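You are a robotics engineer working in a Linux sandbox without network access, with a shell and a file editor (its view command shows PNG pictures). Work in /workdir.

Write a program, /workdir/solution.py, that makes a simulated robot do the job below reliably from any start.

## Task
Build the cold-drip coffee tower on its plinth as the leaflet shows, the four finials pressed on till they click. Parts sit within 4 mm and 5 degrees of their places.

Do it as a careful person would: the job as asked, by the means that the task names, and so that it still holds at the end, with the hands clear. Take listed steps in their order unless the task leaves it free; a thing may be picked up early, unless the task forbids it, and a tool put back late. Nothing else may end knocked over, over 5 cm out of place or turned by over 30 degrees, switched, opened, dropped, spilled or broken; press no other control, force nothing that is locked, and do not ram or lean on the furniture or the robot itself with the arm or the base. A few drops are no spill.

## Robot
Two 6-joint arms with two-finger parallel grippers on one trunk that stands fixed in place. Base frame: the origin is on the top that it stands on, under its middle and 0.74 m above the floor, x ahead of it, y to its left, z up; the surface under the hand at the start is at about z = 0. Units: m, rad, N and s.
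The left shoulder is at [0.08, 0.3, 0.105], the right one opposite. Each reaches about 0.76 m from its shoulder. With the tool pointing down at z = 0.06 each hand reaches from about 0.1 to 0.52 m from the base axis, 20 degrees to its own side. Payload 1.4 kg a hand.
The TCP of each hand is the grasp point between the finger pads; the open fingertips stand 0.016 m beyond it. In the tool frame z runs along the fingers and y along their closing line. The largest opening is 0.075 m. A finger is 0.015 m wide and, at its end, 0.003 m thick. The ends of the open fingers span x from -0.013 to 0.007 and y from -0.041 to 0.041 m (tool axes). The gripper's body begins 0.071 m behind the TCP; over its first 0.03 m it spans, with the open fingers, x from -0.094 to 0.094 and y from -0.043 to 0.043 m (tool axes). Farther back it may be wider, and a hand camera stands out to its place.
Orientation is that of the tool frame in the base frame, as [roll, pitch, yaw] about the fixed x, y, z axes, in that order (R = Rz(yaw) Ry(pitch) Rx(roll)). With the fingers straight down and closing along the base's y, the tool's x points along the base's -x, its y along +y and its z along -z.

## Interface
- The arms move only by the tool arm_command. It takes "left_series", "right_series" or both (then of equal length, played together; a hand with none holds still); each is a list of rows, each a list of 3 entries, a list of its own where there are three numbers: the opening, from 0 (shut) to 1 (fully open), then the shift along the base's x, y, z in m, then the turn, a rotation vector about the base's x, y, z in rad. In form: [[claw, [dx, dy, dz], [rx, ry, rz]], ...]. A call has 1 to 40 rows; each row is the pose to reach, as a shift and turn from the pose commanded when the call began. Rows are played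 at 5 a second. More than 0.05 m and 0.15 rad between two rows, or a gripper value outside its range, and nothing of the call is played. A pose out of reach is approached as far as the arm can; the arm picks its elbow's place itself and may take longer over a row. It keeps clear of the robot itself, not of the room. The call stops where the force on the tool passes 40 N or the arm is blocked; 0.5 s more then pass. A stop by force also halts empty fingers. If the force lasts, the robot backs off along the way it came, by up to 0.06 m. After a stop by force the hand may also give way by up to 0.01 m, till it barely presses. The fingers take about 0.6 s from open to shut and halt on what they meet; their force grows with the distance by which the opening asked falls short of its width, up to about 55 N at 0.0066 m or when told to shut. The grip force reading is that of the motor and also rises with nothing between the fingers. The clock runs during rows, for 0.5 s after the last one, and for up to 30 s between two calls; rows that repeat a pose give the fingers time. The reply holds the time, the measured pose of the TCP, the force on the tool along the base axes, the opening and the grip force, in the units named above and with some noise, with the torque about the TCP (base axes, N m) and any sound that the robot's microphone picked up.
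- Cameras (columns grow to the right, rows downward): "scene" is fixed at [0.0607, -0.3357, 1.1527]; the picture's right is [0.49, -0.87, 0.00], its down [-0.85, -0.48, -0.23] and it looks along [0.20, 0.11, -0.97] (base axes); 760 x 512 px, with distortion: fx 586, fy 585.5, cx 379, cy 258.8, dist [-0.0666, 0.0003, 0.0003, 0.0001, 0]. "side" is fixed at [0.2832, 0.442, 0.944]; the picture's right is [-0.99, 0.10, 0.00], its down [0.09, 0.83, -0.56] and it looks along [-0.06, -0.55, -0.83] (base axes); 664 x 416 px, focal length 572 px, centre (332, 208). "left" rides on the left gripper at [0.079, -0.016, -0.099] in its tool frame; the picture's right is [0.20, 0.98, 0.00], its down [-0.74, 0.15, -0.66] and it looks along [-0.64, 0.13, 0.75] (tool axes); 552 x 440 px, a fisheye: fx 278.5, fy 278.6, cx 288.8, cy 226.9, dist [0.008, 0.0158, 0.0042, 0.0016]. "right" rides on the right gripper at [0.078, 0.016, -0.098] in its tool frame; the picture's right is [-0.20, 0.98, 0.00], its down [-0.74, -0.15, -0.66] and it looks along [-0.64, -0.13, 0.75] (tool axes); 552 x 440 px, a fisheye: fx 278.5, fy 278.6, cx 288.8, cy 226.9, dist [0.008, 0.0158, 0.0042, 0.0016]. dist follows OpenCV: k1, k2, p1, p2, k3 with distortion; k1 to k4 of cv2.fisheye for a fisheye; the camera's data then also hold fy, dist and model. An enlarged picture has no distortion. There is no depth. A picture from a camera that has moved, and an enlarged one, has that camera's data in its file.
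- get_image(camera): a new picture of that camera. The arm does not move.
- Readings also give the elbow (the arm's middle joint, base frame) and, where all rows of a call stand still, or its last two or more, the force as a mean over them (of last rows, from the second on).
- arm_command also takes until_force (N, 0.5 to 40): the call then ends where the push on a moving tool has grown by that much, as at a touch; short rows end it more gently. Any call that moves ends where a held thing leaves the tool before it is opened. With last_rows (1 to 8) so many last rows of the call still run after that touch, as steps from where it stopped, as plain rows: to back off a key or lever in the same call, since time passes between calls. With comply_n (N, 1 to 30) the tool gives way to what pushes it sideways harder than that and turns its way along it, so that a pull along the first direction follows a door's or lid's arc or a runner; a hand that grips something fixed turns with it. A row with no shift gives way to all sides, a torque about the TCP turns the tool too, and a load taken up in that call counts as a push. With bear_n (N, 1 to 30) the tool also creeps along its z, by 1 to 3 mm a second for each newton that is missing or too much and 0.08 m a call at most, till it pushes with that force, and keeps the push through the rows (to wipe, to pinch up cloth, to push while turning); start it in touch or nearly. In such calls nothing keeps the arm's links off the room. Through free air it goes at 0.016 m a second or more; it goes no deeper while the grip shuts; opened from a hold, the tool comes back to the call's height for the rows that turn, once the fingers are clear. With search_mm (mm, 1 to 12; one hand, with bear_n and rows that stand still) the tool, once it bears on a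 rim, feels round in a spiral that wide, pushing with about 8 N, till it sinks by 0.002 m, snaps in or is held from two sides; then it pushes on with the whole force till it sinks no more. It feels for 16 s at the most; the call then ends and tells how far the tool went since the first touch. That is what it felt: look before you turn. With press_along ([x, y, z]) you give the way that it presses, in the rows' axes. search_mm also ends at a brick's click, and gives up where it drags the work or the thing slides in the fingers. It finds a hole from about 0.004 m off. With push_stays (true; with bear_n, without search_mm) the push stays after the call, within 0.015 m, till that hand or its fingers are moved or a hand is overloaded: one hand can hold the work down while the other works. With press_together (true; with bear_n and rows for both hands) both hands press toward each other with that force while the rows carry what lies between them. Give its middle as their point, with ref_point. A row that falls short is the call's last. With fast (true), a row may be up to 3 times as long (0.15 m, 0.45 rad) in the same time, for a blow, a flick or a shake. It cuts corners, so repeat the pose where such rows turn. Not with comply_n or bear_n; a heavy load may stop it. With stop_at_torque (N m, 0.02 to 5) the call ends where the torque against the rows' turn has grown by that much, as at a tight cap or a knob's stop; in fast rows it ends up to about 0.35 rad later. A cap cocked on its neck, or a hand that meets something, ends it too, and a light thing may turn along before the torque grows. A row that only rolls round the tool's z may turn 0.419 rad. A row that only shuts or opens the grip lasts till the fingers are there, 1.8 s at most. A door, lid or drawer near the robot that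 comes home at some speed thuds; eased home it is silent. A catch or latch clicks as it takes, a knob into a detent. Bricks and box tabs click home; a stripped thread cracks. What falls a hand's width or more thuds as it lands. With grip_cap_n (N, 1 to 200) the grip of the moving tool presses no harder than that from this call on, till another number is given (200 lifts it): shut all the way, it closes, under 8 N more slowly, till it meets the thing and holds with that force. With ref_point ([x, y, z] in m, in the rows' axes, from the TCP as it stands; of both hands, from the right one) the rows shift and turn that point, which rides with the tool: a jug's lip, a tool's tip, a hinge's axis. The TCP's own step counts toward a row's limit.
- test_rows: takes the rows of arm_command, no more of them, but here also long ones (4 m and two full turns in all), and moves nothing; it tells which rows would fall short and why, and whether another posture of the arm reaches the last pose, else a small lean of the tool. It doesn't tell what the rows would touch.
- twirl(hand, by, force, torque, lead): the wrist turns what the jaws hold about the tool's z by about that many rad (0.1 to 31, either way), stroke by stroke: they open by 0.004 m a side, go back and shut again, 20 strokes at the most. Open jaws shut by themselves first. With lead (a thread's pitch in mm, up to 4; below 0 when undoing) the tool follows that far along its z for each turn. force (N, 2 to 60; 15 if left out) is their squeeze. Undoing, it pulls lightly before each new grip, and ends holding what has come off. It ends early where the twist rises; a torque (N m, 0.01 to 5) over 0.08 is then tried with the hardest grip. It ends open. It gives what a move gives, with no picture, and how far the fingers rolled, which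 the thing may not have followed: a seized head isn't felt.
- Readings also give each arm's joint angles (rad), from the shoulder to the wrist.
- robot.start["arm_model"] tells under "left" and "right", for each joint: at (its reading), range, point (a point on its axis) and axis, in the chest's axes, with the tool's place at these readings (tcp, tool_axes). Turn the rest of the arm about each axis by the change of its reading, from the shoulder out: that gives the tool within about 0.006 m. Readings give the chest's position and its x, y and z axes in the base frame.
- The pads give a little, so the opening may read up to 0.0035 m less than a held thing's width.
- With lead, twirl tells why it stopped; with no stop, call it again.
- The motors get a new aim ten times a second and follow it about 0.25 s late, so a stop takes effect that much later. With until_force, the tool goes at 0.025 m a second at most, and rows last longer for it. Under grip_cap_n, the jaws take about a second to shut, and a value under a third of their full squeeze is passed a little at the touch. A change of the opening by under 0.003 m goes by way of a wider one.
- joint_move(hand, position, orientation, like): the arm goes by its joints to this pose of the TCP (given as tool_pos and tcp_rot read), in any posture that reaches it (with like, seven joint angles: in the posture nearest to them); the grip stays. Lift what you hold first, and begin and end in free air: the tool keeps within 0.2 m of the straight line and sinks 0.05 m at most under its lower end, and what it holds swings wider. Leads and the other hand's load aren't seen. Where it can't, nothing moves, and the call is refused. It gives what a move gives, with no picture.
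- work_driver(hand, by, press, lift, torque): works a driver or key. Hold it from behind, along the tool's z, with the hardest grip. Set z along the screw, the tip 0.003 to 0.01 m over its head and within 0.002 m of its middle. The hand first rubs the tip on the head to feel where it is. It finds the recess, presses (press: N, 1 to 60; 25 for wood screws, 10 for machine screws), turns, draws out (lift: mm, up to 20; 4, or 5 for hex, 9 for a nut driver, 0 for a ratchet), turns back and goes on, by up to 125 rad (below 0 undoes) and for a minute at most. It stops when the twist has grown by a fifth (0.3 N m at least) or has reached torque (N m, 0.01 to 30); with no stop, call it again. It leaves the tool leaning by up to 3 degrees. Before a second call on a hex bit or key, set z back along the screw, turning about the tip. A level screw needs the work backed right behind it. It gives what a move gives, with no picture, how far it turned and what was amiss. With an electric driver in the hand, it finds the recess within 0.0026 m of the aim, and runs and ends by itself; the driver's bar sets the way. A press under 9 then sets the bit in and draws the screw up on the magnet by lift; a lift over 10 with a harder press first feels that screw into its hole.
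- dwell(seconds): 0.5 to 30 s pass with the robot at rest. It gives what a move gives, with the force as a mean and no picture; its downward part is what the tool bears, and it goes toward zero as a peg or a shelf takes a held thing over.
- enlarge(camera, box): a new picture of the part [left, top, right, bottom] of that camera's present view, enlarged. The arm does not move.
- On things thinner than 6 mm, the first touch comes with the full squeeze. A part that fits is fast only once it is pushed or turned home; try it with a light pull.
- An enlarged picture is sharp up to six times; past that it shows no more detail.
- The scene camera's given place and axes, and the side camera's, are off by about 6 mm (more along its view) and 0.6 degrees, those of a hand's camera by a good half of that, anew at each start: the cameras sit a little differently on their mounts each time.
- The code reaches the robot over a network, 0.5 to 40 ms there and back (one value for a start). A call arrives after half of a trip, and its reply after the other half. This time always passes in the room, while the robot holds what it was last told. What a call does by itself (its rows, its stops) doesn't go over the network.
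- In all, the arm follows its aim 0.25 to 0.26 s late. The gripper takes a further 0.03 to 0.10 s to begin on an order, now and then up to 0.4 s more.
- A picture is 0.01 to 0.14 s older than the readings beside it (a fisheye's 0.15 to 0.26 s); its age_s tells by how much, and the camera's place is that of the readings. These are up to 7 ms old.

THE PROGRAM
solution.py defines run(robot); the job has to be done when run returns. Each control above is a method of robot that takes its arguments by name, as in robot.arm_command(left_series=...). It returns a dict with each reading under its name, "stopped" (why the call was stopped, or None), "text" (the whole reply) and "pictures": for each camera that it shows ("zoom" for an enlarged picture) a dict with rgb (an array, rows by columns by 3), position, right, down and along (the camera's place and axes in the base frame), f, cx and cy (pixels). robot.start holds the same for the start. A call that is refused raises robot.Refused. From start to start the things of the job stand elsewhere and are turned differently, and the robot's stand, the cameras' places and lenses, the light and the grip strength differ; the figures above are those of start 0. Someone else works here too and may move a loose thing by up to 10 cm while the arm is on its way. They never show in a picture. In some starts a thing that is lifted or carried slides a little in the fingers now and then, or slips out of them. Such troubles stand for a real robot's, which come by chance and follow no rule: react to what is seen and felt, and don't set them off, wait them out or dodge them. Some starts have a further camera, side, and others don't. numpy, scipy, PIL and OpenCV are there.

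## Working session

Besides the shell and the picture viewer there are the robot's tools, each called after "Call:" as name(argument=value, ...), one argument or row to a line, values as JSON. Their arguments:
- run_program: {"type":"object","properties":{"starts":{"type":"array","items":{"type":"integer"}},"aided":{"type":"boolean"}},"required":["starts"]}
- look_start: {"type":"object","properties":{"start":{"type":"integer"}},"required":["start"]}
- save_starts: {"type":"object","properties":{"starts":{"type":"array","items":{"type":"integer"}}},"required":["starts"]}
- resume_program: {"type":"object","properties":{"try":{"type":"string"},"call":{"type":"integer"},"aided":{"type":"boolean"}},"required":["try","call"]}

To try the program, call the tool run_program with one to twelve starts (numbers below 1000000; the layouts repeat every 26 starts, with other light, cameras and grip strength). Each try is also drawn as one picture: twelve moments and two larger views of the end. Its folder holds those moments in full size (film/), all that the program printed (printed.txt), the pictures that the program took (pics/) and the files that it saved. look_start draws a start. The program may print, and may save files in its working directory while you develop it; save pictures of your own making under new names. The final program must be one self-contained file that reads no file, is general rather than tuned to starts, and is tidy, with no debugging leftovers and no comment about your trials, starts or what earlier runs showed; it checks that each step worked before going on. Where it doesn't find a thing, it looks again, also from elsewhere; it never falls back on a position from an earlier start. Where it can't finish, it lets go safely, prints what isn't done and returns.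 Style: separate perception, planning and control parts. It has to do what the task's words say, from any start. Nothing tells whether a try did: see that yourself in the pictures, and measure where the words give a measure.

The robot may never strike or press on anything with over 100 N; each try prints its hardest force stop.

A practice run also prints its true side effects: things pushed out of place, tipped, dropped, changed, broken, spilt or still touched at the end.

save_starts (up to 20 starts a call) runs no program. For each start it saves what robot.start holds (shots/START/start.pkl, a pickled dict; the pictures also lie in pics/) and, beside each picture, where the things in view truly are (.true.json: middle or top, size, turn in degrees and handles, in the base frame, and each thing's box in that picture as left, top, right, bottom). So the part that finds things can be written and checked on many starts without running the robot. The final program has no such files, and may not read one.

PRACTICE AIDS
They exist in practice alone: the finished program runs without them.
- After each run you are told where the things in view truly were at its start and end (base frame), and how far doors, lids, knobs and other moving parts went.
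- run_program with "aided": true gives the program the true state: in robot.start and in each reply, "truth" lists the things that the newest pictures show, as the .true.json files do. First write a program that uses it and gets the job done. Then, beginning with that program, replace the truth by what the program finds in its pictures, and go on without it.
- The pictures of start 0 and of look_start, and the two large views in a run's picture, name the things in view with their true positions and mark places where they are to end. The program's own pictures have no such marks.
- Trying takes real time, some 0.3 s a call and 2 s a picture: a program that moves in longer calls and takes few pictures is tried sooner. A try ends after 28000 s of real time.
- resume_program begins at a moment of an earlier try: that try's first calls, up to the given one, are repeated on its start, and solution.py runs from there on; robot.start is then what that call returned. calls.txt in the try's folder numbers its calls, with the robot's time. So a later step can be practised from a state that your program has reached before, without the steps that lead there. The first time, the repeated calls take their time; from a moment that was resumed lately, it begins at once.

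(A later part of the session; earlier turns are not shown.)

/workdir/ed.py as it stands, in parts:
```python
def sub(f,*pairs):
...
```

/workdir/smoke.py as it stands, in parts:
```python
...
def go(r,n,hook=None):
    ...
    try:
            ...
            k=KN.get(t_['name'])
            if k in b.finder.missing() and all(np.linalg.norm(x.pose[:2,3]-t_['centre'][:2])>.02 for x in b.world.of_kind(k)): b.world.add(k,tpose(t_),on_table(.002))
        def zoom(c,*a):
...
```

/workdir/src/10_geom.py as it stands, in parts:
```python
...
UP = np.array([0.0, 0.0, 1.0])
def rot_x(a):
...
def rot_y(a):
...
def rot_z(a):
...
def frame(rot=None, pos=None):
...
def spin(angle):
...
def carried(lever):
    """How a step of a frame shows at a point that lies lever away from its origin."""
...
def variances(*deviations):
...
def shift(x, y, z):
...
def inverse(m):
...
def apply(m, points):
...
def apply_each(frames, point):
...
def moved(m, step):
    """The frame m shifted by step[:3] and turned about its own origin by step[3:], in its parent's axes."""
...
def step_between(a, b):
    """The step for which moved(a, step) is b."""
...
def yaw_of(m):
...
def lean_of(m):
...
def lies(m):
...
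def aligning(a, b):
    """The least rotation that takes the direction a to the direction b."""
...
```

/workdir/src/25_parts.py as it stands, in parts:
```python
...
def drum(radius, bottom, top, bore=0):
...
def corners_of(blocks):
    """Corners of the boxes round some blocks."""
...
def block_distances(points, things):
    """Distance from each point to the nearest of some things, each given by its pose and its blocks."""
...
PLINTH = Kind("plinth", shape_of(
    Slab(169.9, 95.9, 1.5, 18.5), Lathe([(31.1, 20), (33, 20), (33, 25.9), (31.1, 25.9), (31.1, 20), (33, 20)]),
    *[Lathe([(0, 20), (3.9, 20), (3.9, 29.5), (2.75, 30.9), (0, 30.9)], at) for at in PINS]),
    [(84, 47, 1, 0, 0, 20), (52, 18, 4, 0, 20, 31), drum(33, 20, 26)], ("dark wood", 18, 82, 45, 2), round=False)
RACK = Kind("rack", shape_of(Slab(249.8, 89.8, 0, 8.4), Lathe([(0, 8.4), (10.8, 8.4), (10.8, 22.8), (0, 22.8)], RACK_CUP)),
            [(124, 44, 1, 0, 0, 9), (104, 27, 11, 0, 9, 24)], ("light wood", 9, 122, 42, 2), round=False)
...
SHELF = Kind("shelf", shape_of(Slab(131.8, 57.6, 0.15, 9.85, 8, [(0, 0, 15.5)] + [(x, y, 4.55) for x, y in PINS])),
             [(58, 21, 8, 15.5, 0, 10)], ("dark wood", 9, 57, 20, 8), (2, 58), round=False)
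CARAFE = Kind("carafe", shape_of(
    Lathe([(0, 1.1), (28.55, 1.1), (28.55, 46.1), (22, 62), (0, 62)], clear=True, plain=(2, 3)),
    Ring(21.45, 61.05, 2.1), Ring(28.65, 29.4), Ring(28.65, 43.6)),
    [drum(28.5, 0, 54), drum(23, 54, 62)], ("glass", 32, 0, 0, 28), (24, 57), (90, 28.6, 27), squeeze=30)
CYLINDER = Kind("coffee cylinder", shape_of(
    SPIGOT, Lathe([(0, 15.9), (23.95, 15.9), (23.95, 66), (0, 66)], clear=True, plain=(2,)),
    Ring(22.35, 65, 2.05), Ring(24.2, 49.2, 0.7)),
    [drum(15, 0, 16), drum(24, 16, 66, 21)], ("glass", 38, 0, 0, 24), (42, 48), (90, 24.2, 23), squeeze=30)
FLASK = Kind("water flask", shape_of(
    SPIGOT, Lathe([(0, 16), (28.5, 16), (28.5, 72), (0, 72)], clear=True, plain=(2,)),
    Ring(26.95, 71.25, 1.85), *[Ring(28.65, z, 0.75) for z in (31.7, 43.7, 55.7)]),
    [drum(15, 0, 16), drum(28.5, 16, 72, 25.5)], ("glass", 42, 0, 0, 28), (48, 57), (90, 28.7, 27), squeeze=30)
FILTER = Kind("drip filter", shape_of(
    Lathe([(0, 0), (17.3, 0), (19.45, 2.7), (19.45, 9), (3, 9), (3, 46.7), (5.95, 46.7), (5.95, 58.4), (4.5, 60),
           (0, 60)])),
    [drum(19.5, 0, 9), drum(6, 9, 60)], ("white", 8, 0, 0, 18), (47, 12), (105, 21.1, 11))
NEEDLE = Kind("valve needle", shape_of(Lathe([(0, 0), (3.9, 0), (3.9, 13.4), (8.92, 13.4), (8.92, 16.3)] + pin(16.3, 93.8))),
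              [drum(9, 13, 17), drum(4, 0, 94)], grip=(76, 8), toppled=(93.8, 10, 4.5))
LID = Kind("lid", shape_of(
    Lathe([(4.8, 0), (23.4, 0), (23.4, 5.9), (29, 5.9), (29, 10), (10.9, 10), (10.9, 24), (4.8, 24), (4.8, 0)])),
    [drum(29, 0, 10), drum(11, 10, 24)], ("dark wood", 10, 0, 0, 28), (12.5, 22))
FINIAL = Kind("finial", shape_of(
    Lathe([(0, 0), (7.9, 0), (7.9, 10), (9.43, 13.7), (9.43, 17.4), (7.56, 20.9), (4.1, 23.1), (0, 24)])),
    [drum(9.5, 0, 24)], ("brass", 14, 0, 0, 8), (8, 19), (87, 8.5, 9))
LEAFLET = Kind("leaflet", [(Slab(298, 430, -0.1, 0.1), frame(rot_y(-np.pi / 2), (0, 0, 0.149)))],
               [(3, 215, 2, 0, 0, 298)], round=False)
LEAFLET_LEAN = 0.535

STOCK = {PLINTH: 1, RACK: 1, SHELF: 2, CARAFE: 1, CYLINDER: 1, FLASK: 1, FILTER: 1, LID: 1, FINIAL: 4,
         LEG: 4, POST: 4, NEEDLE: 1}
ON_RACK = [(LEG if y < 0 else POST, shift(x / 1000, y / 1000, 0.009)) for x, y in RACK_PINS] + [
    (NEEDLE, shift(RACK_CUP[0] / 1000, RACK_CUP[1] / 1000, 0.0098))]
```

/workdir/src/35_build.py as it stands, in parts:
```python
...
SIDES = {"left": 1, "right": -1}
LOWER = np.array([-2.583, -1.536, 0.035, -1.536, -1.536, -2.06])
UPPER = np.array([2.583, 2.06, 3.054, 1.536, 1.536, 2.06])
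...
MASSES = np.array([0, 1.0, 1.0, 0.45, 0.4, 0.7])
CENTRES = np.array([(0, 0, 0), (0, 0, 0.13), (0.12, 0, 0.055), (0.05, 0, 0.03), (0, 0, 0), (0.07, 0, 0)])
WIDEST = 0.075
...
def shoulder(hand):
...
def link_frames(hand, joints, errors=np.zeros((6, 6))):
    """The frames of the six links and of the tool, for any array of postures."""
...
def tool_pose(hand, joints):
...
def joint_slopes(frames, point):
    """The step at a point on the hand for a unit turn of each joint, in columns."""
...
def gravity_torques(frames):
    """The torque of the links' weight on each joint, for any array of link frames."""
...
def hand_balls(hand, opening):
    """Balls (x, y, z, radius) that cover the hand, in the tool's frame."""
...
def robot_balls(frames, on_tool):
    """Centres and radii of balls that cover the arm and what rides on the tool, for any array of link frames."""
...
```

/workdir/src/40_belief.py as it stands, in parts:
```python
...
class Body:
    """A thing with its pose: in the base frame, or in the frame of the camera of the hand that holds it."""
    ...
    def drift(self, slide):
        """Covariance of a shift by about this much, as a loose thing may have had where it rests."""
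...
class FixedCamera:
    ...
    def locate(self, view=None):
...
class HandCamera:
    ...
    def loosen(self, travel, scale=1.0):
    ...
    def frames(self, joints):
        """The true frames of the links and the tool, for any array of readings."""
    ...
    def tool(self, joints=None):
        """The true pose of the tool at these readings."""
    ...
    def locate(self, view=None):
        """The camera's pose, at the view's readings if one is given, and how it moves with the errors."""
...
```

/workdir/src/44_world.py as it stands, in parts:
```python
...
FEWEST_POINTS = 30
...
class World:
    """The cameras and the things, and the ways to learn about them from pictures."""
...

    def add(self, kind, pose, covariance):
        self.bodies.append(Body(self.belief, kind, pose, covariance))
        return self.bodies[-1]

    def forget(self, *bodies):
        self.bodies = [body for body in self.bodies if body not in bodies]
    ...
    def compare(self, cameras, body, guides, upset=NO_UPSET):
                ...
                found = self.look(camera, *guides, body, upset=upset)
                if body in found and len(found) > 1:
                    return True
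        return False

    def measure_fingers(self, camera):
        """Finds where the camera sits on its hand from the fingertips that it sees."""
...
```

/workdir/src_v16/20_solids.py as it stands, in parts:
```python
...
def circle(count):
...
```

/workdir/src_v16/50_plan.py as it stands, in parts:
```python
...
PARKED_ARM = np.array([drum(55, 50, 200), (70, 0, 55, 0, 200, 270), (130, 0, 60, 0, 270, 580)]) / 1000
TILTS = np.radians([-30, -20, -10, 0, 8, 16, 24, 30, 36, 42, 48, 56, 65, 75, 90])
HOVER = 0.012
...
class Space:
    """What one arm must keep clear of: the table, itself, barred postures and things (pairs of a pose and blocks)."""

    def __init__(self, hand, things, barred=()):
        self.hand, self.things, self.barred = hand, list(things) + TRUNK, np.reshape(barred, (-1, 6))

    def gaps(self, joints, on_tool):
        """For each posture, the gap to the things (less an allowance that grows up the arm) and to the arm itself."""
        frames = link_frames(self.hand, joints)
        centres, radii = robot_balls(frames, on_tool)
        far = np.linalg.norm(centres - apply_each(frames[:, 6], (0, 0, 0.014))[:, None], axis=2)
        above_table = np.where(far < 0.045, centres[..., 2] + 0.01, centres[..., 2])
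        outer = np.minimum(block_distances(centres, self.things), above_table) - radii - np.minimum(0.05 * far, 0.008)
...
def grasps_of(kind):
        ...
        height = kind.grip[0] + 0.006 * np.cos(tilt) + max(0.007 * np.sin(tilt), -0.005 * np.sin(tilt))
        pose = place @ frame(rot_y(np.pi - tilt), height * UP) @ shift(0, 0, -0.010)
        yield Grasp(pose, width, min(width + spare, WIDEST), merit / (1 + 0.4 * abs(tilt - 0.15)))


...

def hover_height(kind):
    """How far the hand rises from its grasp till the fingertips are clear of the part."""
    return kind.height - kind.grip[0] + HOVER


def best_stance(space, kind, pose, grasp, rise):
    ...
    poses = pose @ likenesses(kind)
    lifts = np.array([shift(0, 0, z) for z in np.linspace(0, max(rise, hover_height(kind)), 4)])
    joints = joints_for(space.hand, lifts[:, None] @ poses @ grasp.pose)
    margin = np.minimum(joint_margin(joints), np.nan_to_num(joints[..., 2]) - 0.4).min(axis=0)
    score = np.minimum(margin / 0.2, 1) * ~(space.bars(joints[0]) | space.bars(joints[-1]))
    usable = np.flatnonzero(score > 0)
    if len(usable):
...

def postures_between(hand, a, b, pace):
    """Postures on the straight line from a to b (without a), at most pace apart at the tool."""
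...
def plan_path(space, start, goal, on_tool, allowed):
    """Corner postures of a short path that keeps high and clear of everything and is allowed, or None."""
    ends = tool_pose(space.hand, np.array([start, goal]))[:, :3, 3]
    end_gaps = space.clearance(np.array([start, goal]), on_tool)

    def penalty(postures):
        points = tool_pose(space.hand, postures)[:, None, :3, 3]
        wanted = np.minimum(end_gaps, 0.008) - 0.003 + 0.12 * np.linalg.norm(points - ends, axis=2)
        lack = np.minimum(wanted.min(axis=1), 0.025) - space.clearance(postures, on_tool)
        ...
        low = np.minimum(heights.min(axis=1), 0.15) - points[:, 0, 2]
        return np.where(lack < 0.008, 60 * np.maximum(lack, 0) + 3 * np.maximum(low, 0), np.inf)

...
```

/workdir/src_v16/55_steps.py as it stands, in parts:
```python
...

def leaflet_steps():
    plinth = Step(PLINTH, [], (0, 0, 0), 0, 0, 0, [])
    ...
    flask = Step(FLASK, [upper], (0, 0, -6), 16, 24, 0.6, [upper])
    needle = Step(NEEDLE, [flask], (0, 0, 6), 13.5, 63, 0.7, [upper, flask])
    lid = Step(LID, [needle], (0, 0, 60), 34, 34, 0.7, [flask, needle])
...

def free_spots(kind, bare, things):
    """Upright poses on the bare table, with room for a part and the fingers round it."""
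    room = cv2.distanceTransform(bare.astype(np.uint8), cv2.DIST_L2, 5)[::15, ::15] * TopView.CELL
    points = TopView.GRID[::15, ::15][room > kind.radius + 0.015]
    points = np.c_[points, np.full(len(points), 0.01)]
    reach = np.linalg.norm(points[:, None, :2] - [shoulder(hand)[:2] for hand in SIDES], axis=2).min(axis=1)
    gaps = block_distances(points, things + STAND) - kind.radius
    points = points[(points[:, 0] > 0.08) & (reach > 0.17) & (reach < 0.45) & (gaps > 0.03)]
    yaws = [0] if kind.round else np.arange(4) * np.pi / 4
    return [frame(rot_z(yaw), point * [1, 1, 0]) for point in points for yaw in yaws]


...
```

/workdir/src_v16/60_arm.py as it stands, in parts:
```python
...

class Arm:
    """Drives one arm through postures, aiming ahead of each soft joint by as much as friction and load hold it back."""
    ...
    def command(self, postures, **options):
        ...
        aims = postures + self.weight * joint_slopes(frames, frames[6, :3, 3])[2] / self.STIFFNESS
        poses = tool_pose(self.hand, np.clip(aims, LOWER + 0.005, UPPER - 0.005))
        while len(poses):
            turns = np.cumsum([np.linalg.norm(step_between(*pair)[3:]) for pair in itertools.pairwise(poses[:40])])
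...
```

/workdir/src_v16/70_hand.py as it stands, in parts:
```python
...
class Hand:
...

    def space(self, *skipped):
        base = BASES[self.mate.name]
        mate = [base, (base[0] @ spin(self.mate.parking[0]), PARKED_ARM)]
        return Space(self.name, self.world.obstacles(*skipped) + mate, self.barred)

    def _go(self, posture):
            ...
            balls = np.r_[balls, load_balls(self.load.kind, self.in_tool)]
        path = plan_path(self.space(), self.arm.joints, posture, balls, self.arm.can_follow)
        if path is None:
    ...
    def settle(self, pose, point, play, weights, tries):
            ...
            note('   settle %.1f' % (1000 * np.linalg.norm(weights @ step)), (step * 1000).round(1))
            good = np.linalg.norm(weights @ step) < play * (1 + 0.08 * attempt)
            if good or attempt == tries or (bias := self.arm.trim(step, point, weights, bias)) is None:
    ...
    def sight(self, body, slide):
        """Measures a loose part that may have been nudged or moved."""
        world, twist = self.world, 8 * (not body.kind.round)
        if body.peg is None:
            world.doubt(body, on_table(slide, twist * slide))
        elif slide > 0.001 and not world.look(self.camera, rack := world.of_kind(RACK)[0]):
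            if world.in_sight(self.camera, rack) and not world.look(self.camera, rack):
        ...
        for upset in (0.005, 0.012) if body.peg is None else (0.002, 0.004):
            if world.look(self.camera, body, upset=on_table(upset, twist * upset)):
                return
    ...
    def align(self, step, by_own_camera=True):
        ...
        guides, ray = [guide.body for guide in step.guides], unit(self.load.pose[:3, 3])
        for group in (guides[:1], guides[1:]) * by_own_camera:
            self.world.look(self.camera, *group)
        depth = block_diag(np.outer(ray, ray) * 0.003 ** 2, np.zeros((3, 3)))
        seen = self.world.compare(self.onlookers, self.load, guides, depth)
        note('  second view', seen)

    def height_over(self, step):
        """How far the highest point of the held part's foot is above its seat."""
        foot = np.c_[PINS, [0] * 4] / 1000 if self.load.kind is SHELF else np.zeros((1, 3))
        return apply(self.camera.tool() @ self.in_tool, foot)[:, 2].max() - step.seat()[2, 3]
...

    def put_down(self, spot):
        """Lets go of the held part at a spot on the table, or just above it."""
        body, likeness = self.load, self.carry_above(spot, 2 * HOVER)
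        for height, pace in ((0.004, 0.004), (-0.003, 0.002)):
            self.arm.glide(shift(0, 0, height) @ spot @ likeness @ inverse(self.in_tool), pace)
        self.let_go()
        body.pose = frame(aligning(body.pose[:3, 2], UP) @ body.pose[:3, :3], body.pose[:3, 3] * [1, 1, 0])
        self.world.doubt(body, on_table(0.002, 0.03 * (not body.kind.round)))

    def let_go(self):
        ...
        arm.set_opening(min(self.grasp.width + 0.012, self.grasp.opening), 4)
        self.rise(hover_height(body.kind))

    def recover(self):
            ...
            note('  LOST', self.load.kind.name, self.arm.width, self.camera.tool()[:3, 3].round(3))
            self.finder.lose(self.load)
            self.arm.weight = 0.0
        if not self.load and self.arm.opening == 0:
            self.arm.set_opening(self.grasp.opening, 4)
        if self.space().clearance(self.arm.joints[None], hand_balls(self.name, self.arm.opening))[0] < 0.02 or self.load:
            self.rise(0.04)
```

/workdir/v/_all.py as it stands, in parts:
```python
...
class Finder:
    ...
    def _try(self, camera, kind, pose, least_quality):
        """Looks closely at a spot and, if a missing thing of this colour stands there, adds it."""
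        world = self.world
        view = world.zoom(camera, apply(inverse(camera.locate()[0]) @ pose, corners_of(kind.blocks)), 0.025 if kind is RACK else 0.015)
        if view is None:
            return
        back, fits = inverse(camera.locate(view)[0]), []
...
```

```bash
cd /workdir && cat > src/42_spot.py <<'E'
# ---------------------------------------------------------------- perception: spotting things on the table by colour

def ramp(x, low, high):
    return np.clip((x - low) / (high - low), 0, 1).astype(np.float32)


class TopView:
    """A picture laid out flat on the table, with each spot's likeness to the colours of the kit."""
    CELL = 0.003
    GRID = np.stack(np.meshgrid(np.arange(-0.3, 0.85, CELL), np.arange(-0.95, 0.8, CELL), indexing="ij"), axis=-1)

    def __init__(self, view, camera_pose):
        self.view, self.back = view, inverse(camera_pose)
        self.logs = np.log(cv2.GaussianBlur(view.rgb, (0, 0), 0.7).astype(np.float32) + 8)
        x, y = np.moveaxis(self.GRID, -1, 0)
        colours, self.seen = self._laid_out(self.logs, 0.0)
        middle = colours[self.seen & (x > 0.05) & (x < 0.5) & (np.abs(y + 0.1) < 0.5)]
        self.table = np.median(middle[middle[:, 0] >= np.median(middle[:, 0]) - 0.2], axis=0) if len(middle) else 0.0

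    def _laid_out(self, image, height, grid=GRID):
        points = apply(self.back, np.concatenate([grid, np.full(grid.shape[:2] + (1,), height)], axis=2))
        pixels = self.view.project(points.reshape(-1, 3)).reshape(grid.shape)
        return self.view.sample(image, pixels), self.view.inside(pixels) & (points[..., 2] > 0.02)

    def likeness(self, height, grid=GRID):
        colours, seen = self._laid_out(self.logs, height, grid)
        red, light, blue = np.moveaxis(colours - self.table, -1, 0)
        warm, yellow = red - light, light - blue
        maps = {"table": (ramp(-np.abs(warm), -0.07, -0.04) * ramp(-np.abs(yellow - 0.02), -0.12, -0.07)
                          * ramp(light, -0.6, -0.4)),
                "dark wood": ramp(warm, 0.0, 0.06) * ramp(-light, 0.12, 0.3) * ramp(-yellow, -0.4, -0.25),
                "light wood": ramp(warm, 0.05, 0.12) * ramp(yellow, 0.03, 0.12),
                "brass": ramp(yellow, 0.25, 0.6) * ramp(-warm, -0.55, -0.4),
                "glass": ramp(-warm, 0.01, 0.05) * ramp(-light, 0.05, 0.2) * ramp(light, -1.5, -1.1),
                "white": ramp(-yellow, 0.03, 0.08) * ramp(light, -0.15, 0.0)}
        return {name: likeness * seen for name, likeness in maps.items()}

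    def lacks(self, kind, pose):
        """Whether the table shows where a thing should stand."""
        colour, height, half_x, half_y, radius = kind.patch
        points = apply(pose, circle(16) * (np.array([half_x, half_y, 0]) + 0.6 * radius) / 1000)
        maps = self.likeness(pose[2, 3] + height / 1000, points[None, :, :2])
        return maps["table"].mean() > max(0.5, maps[colour].mean())

    def shadow_of(self, clouds):
        """The spots of the table that the hulls of these clouds of points hide from the camera."""
        mask = np.zeros(self.logs.shape[:2], np.uint8)
        for points in (apply(self.back, cloud) for cloud in clouds):
            if np.any(ahead := points[:, 2] > 0.02):
                pixels = self.view.project(points[ahead]).clip(-2000, 2000)
                cv2.fillConvexPoly(mask, cv2.convexHull(np.int32(np.rint(pixels))), 1)
        return cv2.dilate(self._laid_out(mask, 0.0)[0], np.ones((7, 7))) > 0

    def spots(self, kind, count):
        """The likeliest poses of a thing that stands on the table: its colour within its footprint, table around."""
        colour, height, *footprint = kind.patch
        maps = self.likeness(height / 1000)
        return self._matches(maps[colour], maps["table"], np.array(footprint) / 1000, count)

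    def strays(self, kind, known, count):
        """The likeliest places of a toppled part: where something that is not known covers the table."""
        height, radius = np.array(kind.toppled[1:]) / 1000
        maps = self.likeness(min(height, radius))
        odd = np.maximum(1 - maps["table"], maps["glass"]) * (self.seen & ~known)
        return self._matches(odd, 1 - odd, np.array([kind.height / 2 - radius, 0, radius]), count)

    def _matches(self, inside, around, footprint, count):
        """Frames on the table at which a footprint (half length, half width, corner radius) suits two maps best."""
        half, radius = footprint[:2], footprint[2]
        reach = int((np.hypot(*half) + radius + 0.03) / self.CELL)
        offsets = np.stack(np.mgrid[-reach:reach + 1, -reach:reach + 1], axis=-1) * self.CELL
        yaws, scores = np.arange(0, np.pi, np.pi / 30 if half.any() else np.pi), []
        for yaw in yaws:
            gap = np.linalg.norm(np.maximum(np.abs(offsets @ rot_z(yaw)[:2, :2]) - half, 0), axis=2) - radius
            inner, outer = (np.float32(m / m.sum()) for m in (gap <= 0, (gap > 0.008) & (gap < 0.022)))
            scores.append(cv2.filter2D(inside, -1, inner - 0.6 * outer) * (0.25 + 0.75 * cv2.filter2D(around, -1, outer)))
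        best, turned, found = np.max(scores, axis=0), np.argmax(scores, axis=0), []
        while len(found) < count and best.max() > 0.13:
            cell = np.unravel_index(best.argmax(), best.shape)
            found.append(frame(rot_z(yaws[turned[cell]]), np.r_[self.GRID[cell], 0]))
            best[np.linalg.norm(self.GRID - self.GRID[cell], axis=2) < max(1.2 * (np.hypot(*half) + radius), 0.018)] = 0
        return found
E
cat > src/46_find.py <<'E'
# ---------------------------------------------------------------- perception: finding what is missing

class Finder:
    """Finds the kit's things in wide pictures, and maps the bare table and whatever else stands on it."""

    def __init__(self, world):
        self.world, self.pegs, self.stale, self.lost = world, ON_RACK, True, []
        self.bare, self.covered, self.foreign = np.zeros((3,) + TopView.GRID.shape[:2], bool)

    def missing(self):
        return {kind: count - len(self.world.of_kind(kind)) for kind, count in STOCK.items()
                if len(self.world.of_kind(kind)) < count}

    def scan(self, camera, least_quality):
        """Looks for the missing things standing, and for lost ones also where they were and on their sides."""
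        world = self.world
        self.lost = [body for body in self.lost if body.kind in self.missing()]
        view = world.picture(camera)
        top, self.stale = TopView(view, camera.locate(view)[0]), False
        for kind in STOCK:
            for spot in top.spots(kind, STOCK[kind] + 5) if kind.patch and kind in self.missing() else ():
                if kind in self.missing() and not self._taken(kind, spot):
                    self._try_standing(camera, kind, spot, least_quality)
            if world.of_kind(PLINTH) and not world.of_kind(LEAFLET) and camera.name not in SIDES:
                self._add_leaflet(camera, view)
        for body in self.lost:
            if body.kind in self.missing() and not body.holder and world.look(camera, body, upset=body.drift(0.004)):
                self._add(body)
            if body.kind in self.missing() and body.kind.toppled:
                known = top.shadow_of(self._arm_clouds(camera) + self._thing_clouds()) | self.foreign
                for spot in top.strays(body.kind, known, 5):
                    if body.kind in self.missing():
                        self._try_lying(camera, body.kind, spot, least_quality)
        if camera is world.fixed[0]:
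            self._map(top, camera)

    def _taken(self, kind, pose):
        points = apply(pose, [(0, 0, 0.005), (0, 0, kind.height / 2)])
        return any(block_distances(points, [(body.pose, body.kind.blocks * [1, 1, 1, 0, 1, 1])]).min() < 0.003
                   for body in self.world.bodies if not body.holder)

    def _best_fit(self, camera, guesses, margin):
        """Looks closely at guesses (kind, shape, pose, covariance). Returns the best one's kind and fit, and the view."""
        world, fits = self.world, []
        points = np.concatenate([apply(pose, corners_of(kind.blocks)) for kind, _, pose, _ in guesses])
        view = world.zoom(camera, apply(inverse(camera.locate()[0]), points), margin)
        for kind, shape, pose, covariance in guesses if view else ():
            back = inverse(camera.locate(view)[0])
            axes, prior = block_diag(back[:3, :3], back[:3, :3]), back @ pose
            fit = fit_pose(view, shape, prior, axes @ covariance @ axes.T, world.occluders(camera, view, kind, prior))
            if len(fit.points) > max(0.5 * len(outline_of(view, shape, prior).points), FEWEST_POINTS):
                fits.append((kind, fit, view))
        return max(fits, key=lambda found: found[1].quality, default=(None, None, None))

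    def _try_standing(self, camera, kind, spot, least_quality):
        world, covariance = self.world, variances([0.006, 0.006, 0.005, 0.008, 0.008, 0.05 * (not kind.round)])
        if kind is RACK:
            shape = kind.shape + [solid for rod, peg in self.pegs for solid in placed(rod.shape, peg)]
            guesses = [(kind, shape, spot @ spin(angle), covariance) for angle in (0, np.pi)]
        else:
            guesses = [(rival, rival.shape, spot, covariance) for rival in (GLASSES if kind in GLASSES else [kind])]
        kind, fit, view = self._best_fit(camera, guesses, 0.025 if kind is RACK else 0.015)
        if kind in self.missing() and fit.quality > least_quality + 0.08 * (kind is FINIAL):
            found = camera.locate(view)[0] @ fit.pose
            pose = frame(rot_z(yaw_of(found)), found[:3, 3] * [1, 1, 0])
            body = self._add(Body(world.belief, kind, pose, on_table(0.03, 0.1 * (not kind.round))))
            world.absorb(fit, *world.sighting(camera, body, view))
            for rod_kind, peg in self.pegs * (kind is RACK):
                rod = self._add(Body(world.belief, rod_kind, peg, np.eye(6)))
                world.rest_on(rod, body, body.pose @ peg, standing(0.0005))
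                rod.peg = peg

    def _try_lying(self, camera, kind, spot, least_quality):
        world, slender, guesses = self.world, kind.height > 5 * kind.radius, []
        for angle in np.arange(0, 2 * np.pi, np.pi if slender else np.pi / 5):
            place = spot @ spin(angle)
            lever = block_diag(place[:3, :3], place[:3, :3]) @ carried(kind.lying()[:3, 3])
            covariance = variances([0.012 if slender else 0.005, 0.005, 0.005, 0, 0.03, 0.08 if slender else 0.2])
            guesses.append((kind, kind.shape, place @ kind.lying(), lever @ covariance @ lever.T))
        kind, fit, view = self._best_fit(camera, guesses, 0.012)
        note('  lying?', camera.name, spot[:2, 3].round(3), kind and (kind.name, round(fit.quality, 2), len(fit.points)))
        if kind and fit.quality > least_quality - 0.1 * (kind in GLASSES):
            found = camera.locate(view)[0] @ fit.pose
            place = frame(rot_z(np.arctan2(found[1, 2], found[0, 2])), apply(found, kind.height / 2 * UP) * [1, 1, 0])
            covariance = variances([0.03, 0.03, 0.002, 0.02, 0.02, 0.1])
            body = self._add(Body(world.belief, kind, place @ kind.lying(), covariance))
            world.absorb(fit, *world.sighting(camera, body, view))

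    def _add(self, body):
        """Adds a thing, in place of any clutter that it was taken for."""
        world, thing = self.world, [(body.pose, body.kind.blocks * [1, 1, 1, 0, 1, 1])]
        world.clutter = [lump for lump in world.clutter if block_distances(lump[0][None, :3, 3], thing) > body.kind.radius]
        world.bodies.append(body)
        return body

    def _add_leaflet(self, camera, view):
        """The leaflet leans behind the plinth, on the side away from the robot."""
        plinth, back = self.world.of_kind(PLINTH)[0].pose, inverse(camera.locate(view)[0])
        away = spin(np.copysign(np.pi / 2, plinth[:2, 1] @ plinth[:2, 3]))
        axes = block_diag(back[:3, :3], back[:3, :3])
        pose = back @ plinth @ away @ frame(rot_y(LEAFLET_LEAN), (0.26, 0, 0))
        for slide, twist in ((0.04, 0.1), (0.01, 0.02)):
            spread = axes @ variances([slide, slide, 0.004, 0.005, 0.005, twist]) @ axes.T
            fit = fit_pose(view, LEAFLET.shape, pose, spread)
            pose = fit.pose
        if fit.quality > 0.6:
            self.world.bodies.append(Body(self.world.belief, LEAFLET, inverse(back) @ pose, on_table(0.005, 0.01)))

    def lose(self, body):
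        """Forgets a thing that is not where it was, and with the rack all that stood on it."""
        rods = [rod for rod in self.world.bodies if rod.peg is not None and body.kind is RACK]
        if body.kind is RACK:
            self.pegs = [(rod.kind, rod.peg) for rod in rods]
        else:
            self.lost.append(body)
        self.world.forget(body, *rods)
        self.stale = True

    def take_stock(self, camera):
        """Loses the things whose places on the table a new picture shows to be empty."""
        world = self.world
        top = TopView(world.picture(camera), camera.locate()[0])
        for body in [body for body in world.bodies if body.kind.patch and not body.seated and not body.holder]:
            if not lies(body.pose) and top.lacks(body.kind, body.pose) and world.in_sight(camera, body):
                if not world.look(camera, body, upset=body.drift(0.01)):
                    note('  vanished', body.kind.name)
                    self.lose(body)

    def _thing_clouds(self):
        things = STAND + [(self.world.placing(body)[0], body.kind.blocks) for body in self.world.bodies]
        return [apply(pose, corners_of(blocks)) for pose, blocks in things]

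    def _arm_clouds(self, camera):
        """Rings round the arms' balls, as this camera sees them."""
        eye, clouds = camera.locate()[0], []
        for hand in self.world.hands.values():
            for centre, radius in zip(*robot_balls(hand.frames(hand.joints), hand_balls(hand.name, hand.opening))):
                if (distance := np.linalg.norm(centre - eye[:3, 3])) > radius + 0.02:
                    clouds.append(centre + circle(8) @ eye[:3, :3].T * (radius + 0.003 + 0.02 * distance))
        return clouds

    def _map(self, top, camera):
        """Notes where the table is bare, and where something covers it that is neither the robot nor a known thing."""
        bare = cv2.blur(top.likeness(0.0)["table"], (2, 2)) > 0.5
        clear_view = top.seen & ~top.shadow_of(self._arm_clouds(camera))
        self.bare = bare | self.bare & ~clear_view
        self.covered = (self.covered | clear_view) & ~self.bare & ~top.shadow_of(self._thing_clouds())
        other, wide = self.covered.astype(np.uint8), cv2.getStructuringElement(cv2.MORPH_ELLIPSE, (45, 45))
        beyond = cv2.dilate(cv2.morphologyEx(other | ~top.seen, cv2.MORPH_OPEN, wide), np.ones((9, 9)))
        depth = cv2.distanceTransform(other, cv2.DIST_L2, 5) * top.CELL * (beyond == 0)
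        depth *= np.min([np.linalg.norm(top.GRID - shoulder(hand)[:2], axis=2) for hand in SIDES], axis=0) < 0.7
        clutter = self.world.clutter = []
        while depth.max() > 0.008 and len(clutter) < 60:
            cell = np.unravel_index(depth.argmax(), depth.shape)
            radius = depth[cell]
            clutter.append((shift(*top.GRID[cell], 0), np.array([drum(radius + 0.004, 0, 0.02 + 2 * radius)])))
            depth[np.linalg.norm(top.GRID - top.GRID[cell], axis=2) < 1.2 * radius + 0.006] = 0
E
cat > k3.py <<'E'
from ed import sub
sub('25_parts.py','STOCK = {','GLASSES = [CARAFE, CYLINDER, FLASK]\nSTOCK = {')
sub('44_world.py','''    def add(self, kind, pose, covariance):
        self.bodies.append(Body(self.belief, kind, pose, covariance))
        return self.bodies[-1]

''','','''                if body in found and len(found) > 1:
                    return True
''','''                if body in found and len(found) > 1:
                    return True
                if camera.name in SIDES and not found:
                    camera.loosen(3.0, scale=4.0)
''')
sub('50_plan.py','''TILTS = np.radians([-30, -20, -10, 0, 8, 16, 24, 30, 36, 42, 48, 56, 65, 75, 90])''',
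'''TILTS = np.radians([-90, -65, -30, -20, -10, 0, 8, 16, 24, 30, 36, 42, 48, 56, 65, 75, 82, 90, 105, 120])''',
'''    """What one arm must keep clear of: the table, itself, barred postures and things (pairs of a pose and blocks)."""

    def __init__(self, hand, things, barred=()):
        self.hand, self.things, self.barred = hand, list(things) + TRUNK, np.reshape(barred, (-1, 6))
''','''    """What one arm must keep clear of: the table, itself, barred postures and things (pairs of a pose and blocks).

    Where postures are readings, true_frames gives the links' frames for them.
    """

    def __init__(self, hand, things, barred, true_frames=None):
        self.hand, self.things, self.barred = hand, list(things) + TRUNK, np.reshape(barred, (-1, 6))
        self.true_frames = true_frames
''','''        centres, radii = robot_balls(frames, on_tool)
        far = np.linalg.norm(centres - apply_each(frames[:, 6], (0, 0, 0.014))[:, None], axis=2)
''','''        true = self.true_frames(joints) if self.true_frames else frames
        centres, radii = robot_balls(true, on_tool)
        far = np.linalg.norm(centres - apply_each(true[:, 6], (0, 0, 0.014))[:, None], axis=2)
''','''        pose = place @ frame(rot_y(np.pi - tilt), height * UP) @ shift(0, 0, -0.010)
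        yield Grasp(pose, width, min(width + spare, WIDEST), merit / (1 + 0.4 * abs(tilt - 0.15)))
''','''        past_axis = 0.006 if abs(tilt) < 1.0 else min(0.006, width / 2 - 0.001)
        pose = place @ frame(rot_y(np.pi - tilt), height * UP) @ shift(0, 0, past_axis - 0.016)
        yield Grasp(pose, width, min(width + spare, WIDEST), merit / (1 + 0.4 * abs(tilt - 0.15)))
    for tilt, roll in itertools.product((-0.3, -0.15), (-0.23, 0.23)) if kind is FINIAL else ():
        pose = frame(rot_y(np.pi - tilt) @ rot_x(roll), 0.0155 * UP) @ shift(0, 0, -0.011)
        yield Grasp(pose, kind.grip[1], kind.grip[1] + 0.012, 0.5)
''','''def hover_height(kind):
    """How far the hand rises from its grasp till the fingertips are clear of the part."""
    return kind.height - kind.grip[0] + HOVER
''','''def hover_height(kind, pose):
    """How far the hand rises from its grasp till the fingertips are clear of the part."""
    return HOVER + (kind.radius + 0.008 if lies(pose) else kind.height - kind.grip[0])
''','hover_height(kind)), 4','hover_height(kind, pose)), 4',
'''    score = np.minimum(margin / 0.2, 1) * ~(space.bars(joints[0]) | space.bars(joints[-1]))
''','''    tips = apply(grasp.pose, [(x, y * grasp.opening / 2, 0.016) for x in (-0.005, 0.007) for y in (-1, 1)])
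    scrapes = (poses[:, 2, :3] @ tips.T + poses[:, 2, 3:]).min(axis=1) < -0.003
    score = np.minimum(margin / 0.2, 1) * ~(scrapes | space.bars(joints[0]) | space.bars(joints[-1]))
''','''60 * np.maximum(lack, 0)''','''150 * np.maximum(lack, 0)''',
'''    ends = tool_pose(space.hand, np.array([start, goal]))[:, :3, 3]
''','''    ends = space.true_frames(np.array([start, goal]))[:, 6, :3, 3]
''','''        points = tool_pose(space.hand, postures)[:, None, :3, 3]
''','''        points = space.true_frames(postures)[:, None, 6, :3, 3]
''','''def postures_between(''','''def plan_clearing(spaces, later, kind, source, spots):
    """The best way to take a part to a spot where it can still be held in the later spaces, or None."""
    firsts, best = holds_at(kind, source, 2 * HOVER, itertools.product(spaces, grasps_of(kind))), None
    for spot in spots:
        there = best_transfer(kind, firsts, spot)
        if there and (not best or there.score > best.score):
            holds = holds_at(kind, spot, 2 * HOVER, itertools.product(later, grasps_of(kind)))
            ease = sum(min(hold.score, 1) for hold in holds) / (len(later) * len(TILTS))
            best = better(best, replace(there, score=there.score * ease, direct=False))
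    return best


def postures_between(''')
sub('55_steps.py','13.5, 63, 0.7','13.5, 67, 0.7','''def free_spots(kind, bare, things):
    """Upright poses on the bare table, with room for a part and the fingers round it."""
    room = cv2.distanceTransform(bare.astype(np.uint8), cv2.DIST_L2, 5)[::15, ::15] * TopView.CELL
    points = TopView.GRID[::15, ::15][room > kind.radius + 0.015]
''','''def free_spots(kind, lying, bare, things):
    """Standing or lying poses on the bare table, with room for a part and the fingers round it."""
    extent, stride = (np.hypot(kind.radius, kind.height / 2), 22) if lying else (kind.radius, 15)
    room = cv2.distanceTransform(bare.astype(np.uint8), cv2.DIST_L2, 5)[::stride, ::stride] * TopView.CELL
    points = TopView.GRID[::stride, ::stride][room > extent + 0.015]
''','things + STAND) - kind.radius','things + STAND) - extent','''    yaws = [0] if kind.round else np.arange(4) * np.pi / 4
    return [frame(rot_z(yaw), point * [1, 1, 0]) for point in points for yaw in yaws]
''','''    rest, yaws = (kind.lying(), 8) if lying else (np.eye(4), 1 if kind.round else 4)
    return [frame(rot_z(k * np.pi / 4), point * [1, 1, 0]) @ rest for point in points for k in range(yaws)]
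''','''def leaflet_steps():''','''TOWER = np.array([(58, 21, 8, 0, 20, 226), drum(29, 186, 286)]) / 1000


def leaflet_steps():''')
sub('60_arm.py','''        poses = tool_pose(self.hand, np.clip(aims, LOWER + 0.005, UPPER - 0.005))
''','''        poses = within_row_limits(self.aim, tool_pose(self.hand, np.clip(aims, LOWER + 0.005, UPPER - 0.005)))
''','''class Arm:''','''def within_row_limits(start, poses):
    """The poses, with more put in wherever one lies too far from the last for a row."""
    rows = []
    for a, b in itertools.pairwise([start, *poses]):
        step = step_between(a, b)
        count = int(max(np.linalg.norm(step[:3]) / 0.048, np.linalg.norm(step[3:]) / 0.145)) + 1
        rows += [moved(a, step * (k + 1) / count) for k in range(count)]
    return np.array(rows)


class Arm:''')
sub('70_hand.py','''    def space(self, *skipped):
        base = BASES[self.mate.name]
        mate = [base, (base[0] @ spin(self.mate.parking[0]), PARKED_ARM)]
        return Space(self.name, self.world.obstacles(*skipped) + mate, self.barred)
''','''    def space(self, *skipped, also=(), by_readings=False):
        base = BASES[self.mate.name]
        things = self.world.obstacles(*skipped) + [base, (base[0] @ spin(self.mate.parking[0]), PARKED_ARM), *also]
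        return Space(self.name, things, self.barred, self.camera.frames if by_readings else None)
''','plan_path(self.space(), self','plan_path(self.space(by_readings=True), self',
'''            good = np.linalg.norm''','''            if np.linalg.norm(step[:3]) > 0.018:
                raise Mishap("the hand is held up on its way")
            good = np.linalg.norm''',
'''        world, twist = self.world, 8 * (not body.kind.round)
        if body.peg is None:
            world.doubt(body, on_table(slide, twist * slide))
''','''        world = self.world
        if body.peg is None:
            world.doubt(body, body.drift(slide))
''','upset=on_table(upset, twist * upset))','upset=body.drift(upset))','hover_height(kind)\n','hover_height(kind, body.pose)\n','hover_height(body.kind))','hover_height(body.kind, body.pose))',
'''        for group in (guides[:1], guides[1:]) * by_own_camera:
            self.world.look(self.camera, *group)
''','''        found = [self.world.look(self.camera, *group) for group in (guides[:1], guides[1:]) * by_own_camera]
''','''        note('  second view', seen)
''','''        note('  second view', seen)
        if by_own_camera and not seen and not any(found):
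            self.camera.loosen(3.0, scale=4.0)
            raise Mishap(f"the seat of the {step.kind.name} is not seen")
''','''    def put_down(self, spot):
        """Lets go of the held part at a spot on the table, or just above it."""
        body, likeness = self.load, self.carry_above(spot, 2 * HOVER)
        for height, pace in ((0.004, 0.004), (-0.003, 0.002)):
            self.arm.glide(shift(0, 0, height) @ spot @ likeness @ inverse(self.in_tool), pace)
        self.let_go()
        body.pose = frame(aligning(body.pose[:3, 2], UP) @ body.pose[:3, :3], body.pose[:3, 3] * [1, 1, 0])
        self.world.doubt(body, on_table(0.002, 0.03 * (not body.kind.round)))
''','''    def put_down(self, spot, gap=0.0):
        """Lets go of the held part at a spot on the table, or this far above it."""
        body, likeness = self.load, self.carry_above(shift(0, 0, gap) @ spot, 2 * HOVER)
        for height, pace in ((0.004, 0.004), (-0.003, 0.002)):
            self.arm.glide(shift(0, 0, gap + height) @ spot @ likeness @ inverse(self.in_tool), pace)
        self.let_go()
        body.pose = frame(aligning(body.pose[:3, 2], spot[:3, 2]) @ body.pose[:3, :3], [*body.pose[:2, 3], spot[2, 3]])
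        self.world.doubt(body, body.drift(0.003))
''','''            self.finder.lose(self.load)
            self.arm.weight = 0.0
''','''            self.last_drop, self.arm.weight = self.camera.tool()[:3, 3] * [1, 1, 0], 0.0
            self.finder.lose(self.load)
''','''        if self.space().clearance(self.arm.joints[None], hand_balls(self.name, self.arm.opening))[0] < 0.02 or self.load:
''','''        balls = hand_balls(self.name, self.arm.opening)
        if self.load or self.space(by_readings=True).clearance(self.arm.joints[None], balls)[0] < 0.02:
''')
sub('70_hand.py','''            self.last_drop, self.arm.weight = self.camera.tool()[:3, 3] * [1, 1, 0], 0.0
            self.finder.lose(self.load)
''','''            self.finder.lose(self.load)
            self.arm.weight = 0.0
''')
sub('46_find.py','''            self.lost.append(body)
''','''            self.lost.append(body)
        self.last_loss = self.world.placing(body)[0][:3, 3] * [1, 1, 0]
''','self.world, self.pegs, self.stale, self.lost = world, ON_RACK, True, []','self.world, self.pegs, self.stale, self.lost, self.last_loss = world, ON_RACK, True, [], None')
E
python3 k3.py
cat > src/80_job.py <<'E'
# ---------------------------------------------------------------- the job

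class Stuck(Exception):
    """The job cannot go on."""


class Builder:
    """Works through the leaflet, and puts right what goes wrong on the way."""
    STANCES = [(1.7, -0.35, 1.35, 1.45), (0, -0.35, 1.35, 1.45), (2.4, 0.3, 0.5, 1.45), (0.9, -0.35, 1.35, 1.45)]
    ATTEMPTS = 8

    def __init__(self, robot):
        self.world = World(robot)
        self.finder = Finder(self.world)
        self.hands = {name: Hand(self.world, self.finder, name) for name in SIDES}
        for hand, mate in itertools.permutations(self.hands.values()):
            hand.mate, hand.arm.other = mate, mate.arm
        self.steps = leaflet_steps()

    @property
    def plinth(self):
        return next(iter(self.world.of_kind(PLINTH)), None)

    def call_up(self, hand, *bodies):
        """Gets a hand ready for work, and its mate out of the way."""
        hand.mate.park(self.plinth)
        if not hand.calibrated:
            hand.calibrate([self.plinth, *self.world.of_kind(RACK), *bodies])

    def hiding_places(self):
        """Where a thing was last seen, and points round the tower and the arms' bases, the nearest to it first."""
        last = self.plinth.pose[:3, 3] if self.finder.last_loss is None else self.finder.last_loss
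        rings = [apply(pose, 0.11 * circle(4)) for pose in (self.plinth.pose, *(base for base, _ in BASES.values()))]
        return sorted([last, *np.concatenate(rings)], key=lambda point: np.linalg.norm(point - last))

    def viewpoints(self):
        """Moves the arms on and on, and yields each camera that then shows something new."""
        for count, (swing, *posture) in enumerate(self.STANCES):
            for hand in self.hands.values():
                with suppress(Mishap):
                    hand.travel(np.r_[swing * SIDES[hand.name], posture, 0, 0])
            yield from self.world.fixed[:1 + (count > 0)]
        for point in self.hiding_places() if self.plinth else ():
            for hand in sorted(self.hands.values(), key=lambda hand: np.linalg.norm(point - shoulder(hand.name))):
                postures = vantage_points(hand.space(), point, 2)
                for posture in postures:
                    with suppress(Mishap):
                        self.call_up(hand)
                        hand.travel(posture)
                        yield hand.camera
                if postures:
                    break

    def survey(self, least_views=1):
        """Looks for whatever is missing from one viewpoint after another, and then once more with less care."""
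        for least_quality in (0.72, 0.62):
            for count, camera in enumerate(self.viewpoints(), 1):
                self.finder.scan(camera, least_quality)
                note('survey', camera.name, {k.name: n for k, n in self.finder.missing().items()})
                if count >= least_views and not self.finder.missing():
                    return

    def begin(self):
        """Finds the kit, and where each hand is to park: facing the plinth or, if that is near, turned outward."""
        for hand in self.hands.values():
            with suppress(Mishap):
                hand.arm.follow([folded(0)], 0.035)
                hand.arm.restate_aim()
        self.survey(2)
        if not self.plinth:
            raise Stuck("the plinth was not found")
        self.steps[0].body, self.finder.foreign = self.plinth, self.finder.covered
        for hand in self.hands.values():
            x, y, _ = self.plinth.pose[:3, 3] - shoulder(hand.name)
            hand.parking = folded(np.arctan2(y, x) + 1.3 * SIDES[hand.name] * (np.hypot(x, y) < 0.28))

    def loose(self, kind):
        return [body for body in self.world.of_kind(kind) if not body.seated]

    def spots_for(self, body, lying):
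        """Where a part can be put down: standing if it can stand, and if asked for also lying."""
        things = self.world.obstacles(body)
        rests = [False] * (body.kind is not NEEDLE) + [True] * bool(lying and body.kind.toppled)
        return [spot for rest in rests for spot in free_spots(body.kind, rest, self.finder.bare, things)]

    def choose_clearing(self):
        """A part that the tower would shut in, and the transfer that takes it to open ground, or None."""
        tower = [(self.plinth.pose, TOWER)]
        for body in [body for kind in (SHELF, CYLINDER, FILTER, FINIAL, FLASK, LID) for body in self.loose(kind)]:
            spaces, later = ([hand.space(body, also=things) for hand in self.hands.values()] for things in ([], tower))
            if not holds_at(body.kind, body.pose, 2 * HOVER, itertools.product(later, grasps_of(body.kind))):
                if transfer := plan_clearing(spaces, later, body.kind, body.pose, self.spots_for(body, False)):
                    return body, transfer
        return None

    def choose(self, step):
        """The part to take for a step, and the transfer to make with it."""
        if step is self.steps[1] and (clearing := self.choose_clearing()):
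            return clearing
        loose = self.loose(step.kind)
        if not loose:
            raise Stuck(f"no {step.kind.name} was found")
        for indirect in (False, True):
            options = []
            for body in loose:
                spots = self.spots_for(body, lies(body.pose)) if indirect else []
                spaces = [hand.space(body) for hand in self.hands.values()]
                if transfer := plan_transfer(spaces, step.kind, body.pose, step.seat(), step.rise + HOVER, spots):
                    parked = self.hands[transfer.source.space.hand].parked
                    options.append((transfer.score * (0.85 if parked else 1), body, transfer))
            best = max(options, key=lambda option: option[0], default=None)
            if best and (indirect or best[0] > 0.2):
                return best[1:]
        raise Stuck(f"there is no way to take a {step.kind.name} to its seat")

    def fetch(self, step):
        """Picks up a part for a step. Returns the hand that holds it, or None if it had to be put down on the way."""
        self.finder.take_stock(self.world.fixed[0])
        if self.finder.stale or not self.loose(step.kind):
            self.survey()
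        for _ in range(30):
            body, transfer = self.choose(step)
            hand = self.hands[transfer.source.space.hand]
            self.call_up(hand, body)
            if hand.admits(transfer.source) and hand.admits(transfer.target):
                break
        else:
            raise Stuck(f"the arms cannot get to the {step.kind.name}")
        note('STEP', body.kind.name, hand.name, round(transfer.score, 2), round(np.degrees(np.pi - lean_of(transfer.source.grasp.pose))), transfer.source.grasp.width, transfer.direct or (transfer.target.pose[:2, 3], lies(transfer.target.pose)), 'LYING' * int(lies(body.pose)))
        hand.pick(body, transfer.source)
        if transfer.direct:
            return hand
        hand.put_down(transfer.target.pose)
        return None

    def holder(self):
        return next((hand for hand in self.hands.values() if hand.load), None)

    def mount(self, step):
        hand = self.holder()
        if hand and hand.load.kind is not step.kind:
            self.set_aside(hand)
        elif hand := hand or self.fetch(step):
            body = hand.load
            if not hand.fastened():
                hand.place(step)
            fastened = hand.fastened()
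            hand.let_go()
            self.verify(hand, step, body, fastened)

    def verify(self, hand, step, body, fastened):
        """Checks that the part that was let go of stands on its seat."""
        world, guides, twist = self.world, [guide.body for guide in step.guides], 0.02 * (not step.kind.round)
        world.doubt(body, variances([0.0012] * 3, [0.02, 0.02, twist]))
        for guide in step.supports:
            world.doubt(guide.body, standing(0.0004) * (guide.kind is not PLINTH))
        world.look(hand.camera, guides[0])
        upset = variances([0.003] * 3, [0.05, 0.05, 2 * twist])
        seen = [bool(world.look(hand.camera, body, upset=upset)), world.compare(hand.onlookers, body, guides)]
        seat = step.seat()
        miss = body.pose[:3, 3] - seat[:3, 3]
        note('  placed', seen, (miss * 1000).round(1), round(np.degrees(lean_of(body.pose)), 1))
        if not fastened and not any(seen):
            self.finder.lose(body)
            raise Mishap(f"the {step.kind.name} is not seen on its seat")
        if not fastened and (np.hypot(*miss[:2]) > 0.0045 or miss[2] > 0.003 or lean_of(body.pose) > 0.085):
            raise Mishap(f"the {step.kind.name} is not home")
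        pose = frame(rot_z(yaw_of(body.pose)), seat[:3, 3])
        world.rest_on(body, step.supports[0].body, pose, standing(step.play) + variances([0] * 5, twist / 2))
        world.look(hand.camera, body)
        body.seated, step.body = True, body

    def set_aside(self, hand):
        """Puts the held part down safely: on the table, standing if it can, or the needle in its cup."""
        body, peg = hand.load, ON_RACK[-1][1]
        option = [(hand.space(), replace(hand.grasp, pose=inverse(hand.in_tool)))]
        for rack in self.world.of_kind(RACK) * (body.kind is NEEDLE):
            if holds_at(NEEDLE, rack.pose @ peg, 2 * HOVER, option):
                support = Step(RACK, [], (0, 0, 0), 0, 0, 0, [], rack)
                hand.place(Step(NEEDLE, [support], peg[:3, 3] * 1000, 13, 13, 0.7, [support]))
                hand.let_go()
                self.world.rest_on(body, rack, rack.pose @ peg, standing(0.001))
                body.peg = peg
                return
        for lying, gap in ((False, 0), (False, 0.006), (True, 0), (True, 0.015)):
            holds = [(hold.score, spot) for spot in self.spots_for(body, lying)
                     for hold in holds_at(body.kind, shift(0, 0, gap) @ spot, 2 * HOVER, option)]
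            if holds:
                hand.put_down(max(holds, key=lambda hold: hold[0])[1], gap)
                return
        raise Mishap(f"there is no room to put the {body.kind.name} down")

    def recover(self, regrasp):
        for hand in self.hands.values():
            with suppress(Mishap):
                hand.recover()
        if regrasp and (hand := self.holder()):
            with suppress(Mishap):
                if hand.fastened():
                    return
                self.set_aside(hand)

    def build(self):
        for step in self.steps[1:]:
            note_state(self)
            for hand in self.hands.values():
                hand.barred = []
            mishaps = 0
            for _ in range(self.ATTEMPTS):
                try:
                    if not step.body:
                        self.mount(step)
                except Mishap as mishap:
                    note('MISHAP', mishap)
                    mishaps += 1
                    self.recover(regrasp=mishaps % 2 == 0)
            if not step.body:
                raise Stuck(f"the {step.kind.name} could not be seated")

    def finish(self):
        """Leaves the hands empty and clear."""
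        for _ in range(3):
            if self.holder():
                self.recover(regrasp=True)
        for hand in self.hands.values():
            with suppress(Mishap):
                hand.travel(folded(1.7 * SIDES[hand.name]))
E
sed -i 's/b.world.add(k,tpose(t_),on_table(.002))/b.world.bodies.append(Body(b.world.belief,k,tpose(t_),on_table(.002)))/' smoke.py
cat > k5.py <<'E'
from dev import *
b0=link_frames('left',np.array([.3,.2,1.1,.7,.3,.4]))
c=np.einsum("jab,jb->ja", b0[:6, :3, :3], CENTRES) + b0[:6, :3, 3]
print(gravity_torques(b0),-9.81 * sum(MASSES[k] * joint_slopes(b0, c[k])[2] * (np.arange(6) <= k) for k in range(6)))
E
python3 k5.py
```

```text
[-0.      7.3004  5.735   1.3995 -0.0591 -0.    ] [-0.      7.3004  5.735   1.3995 -0.0591 -0.    ]
```

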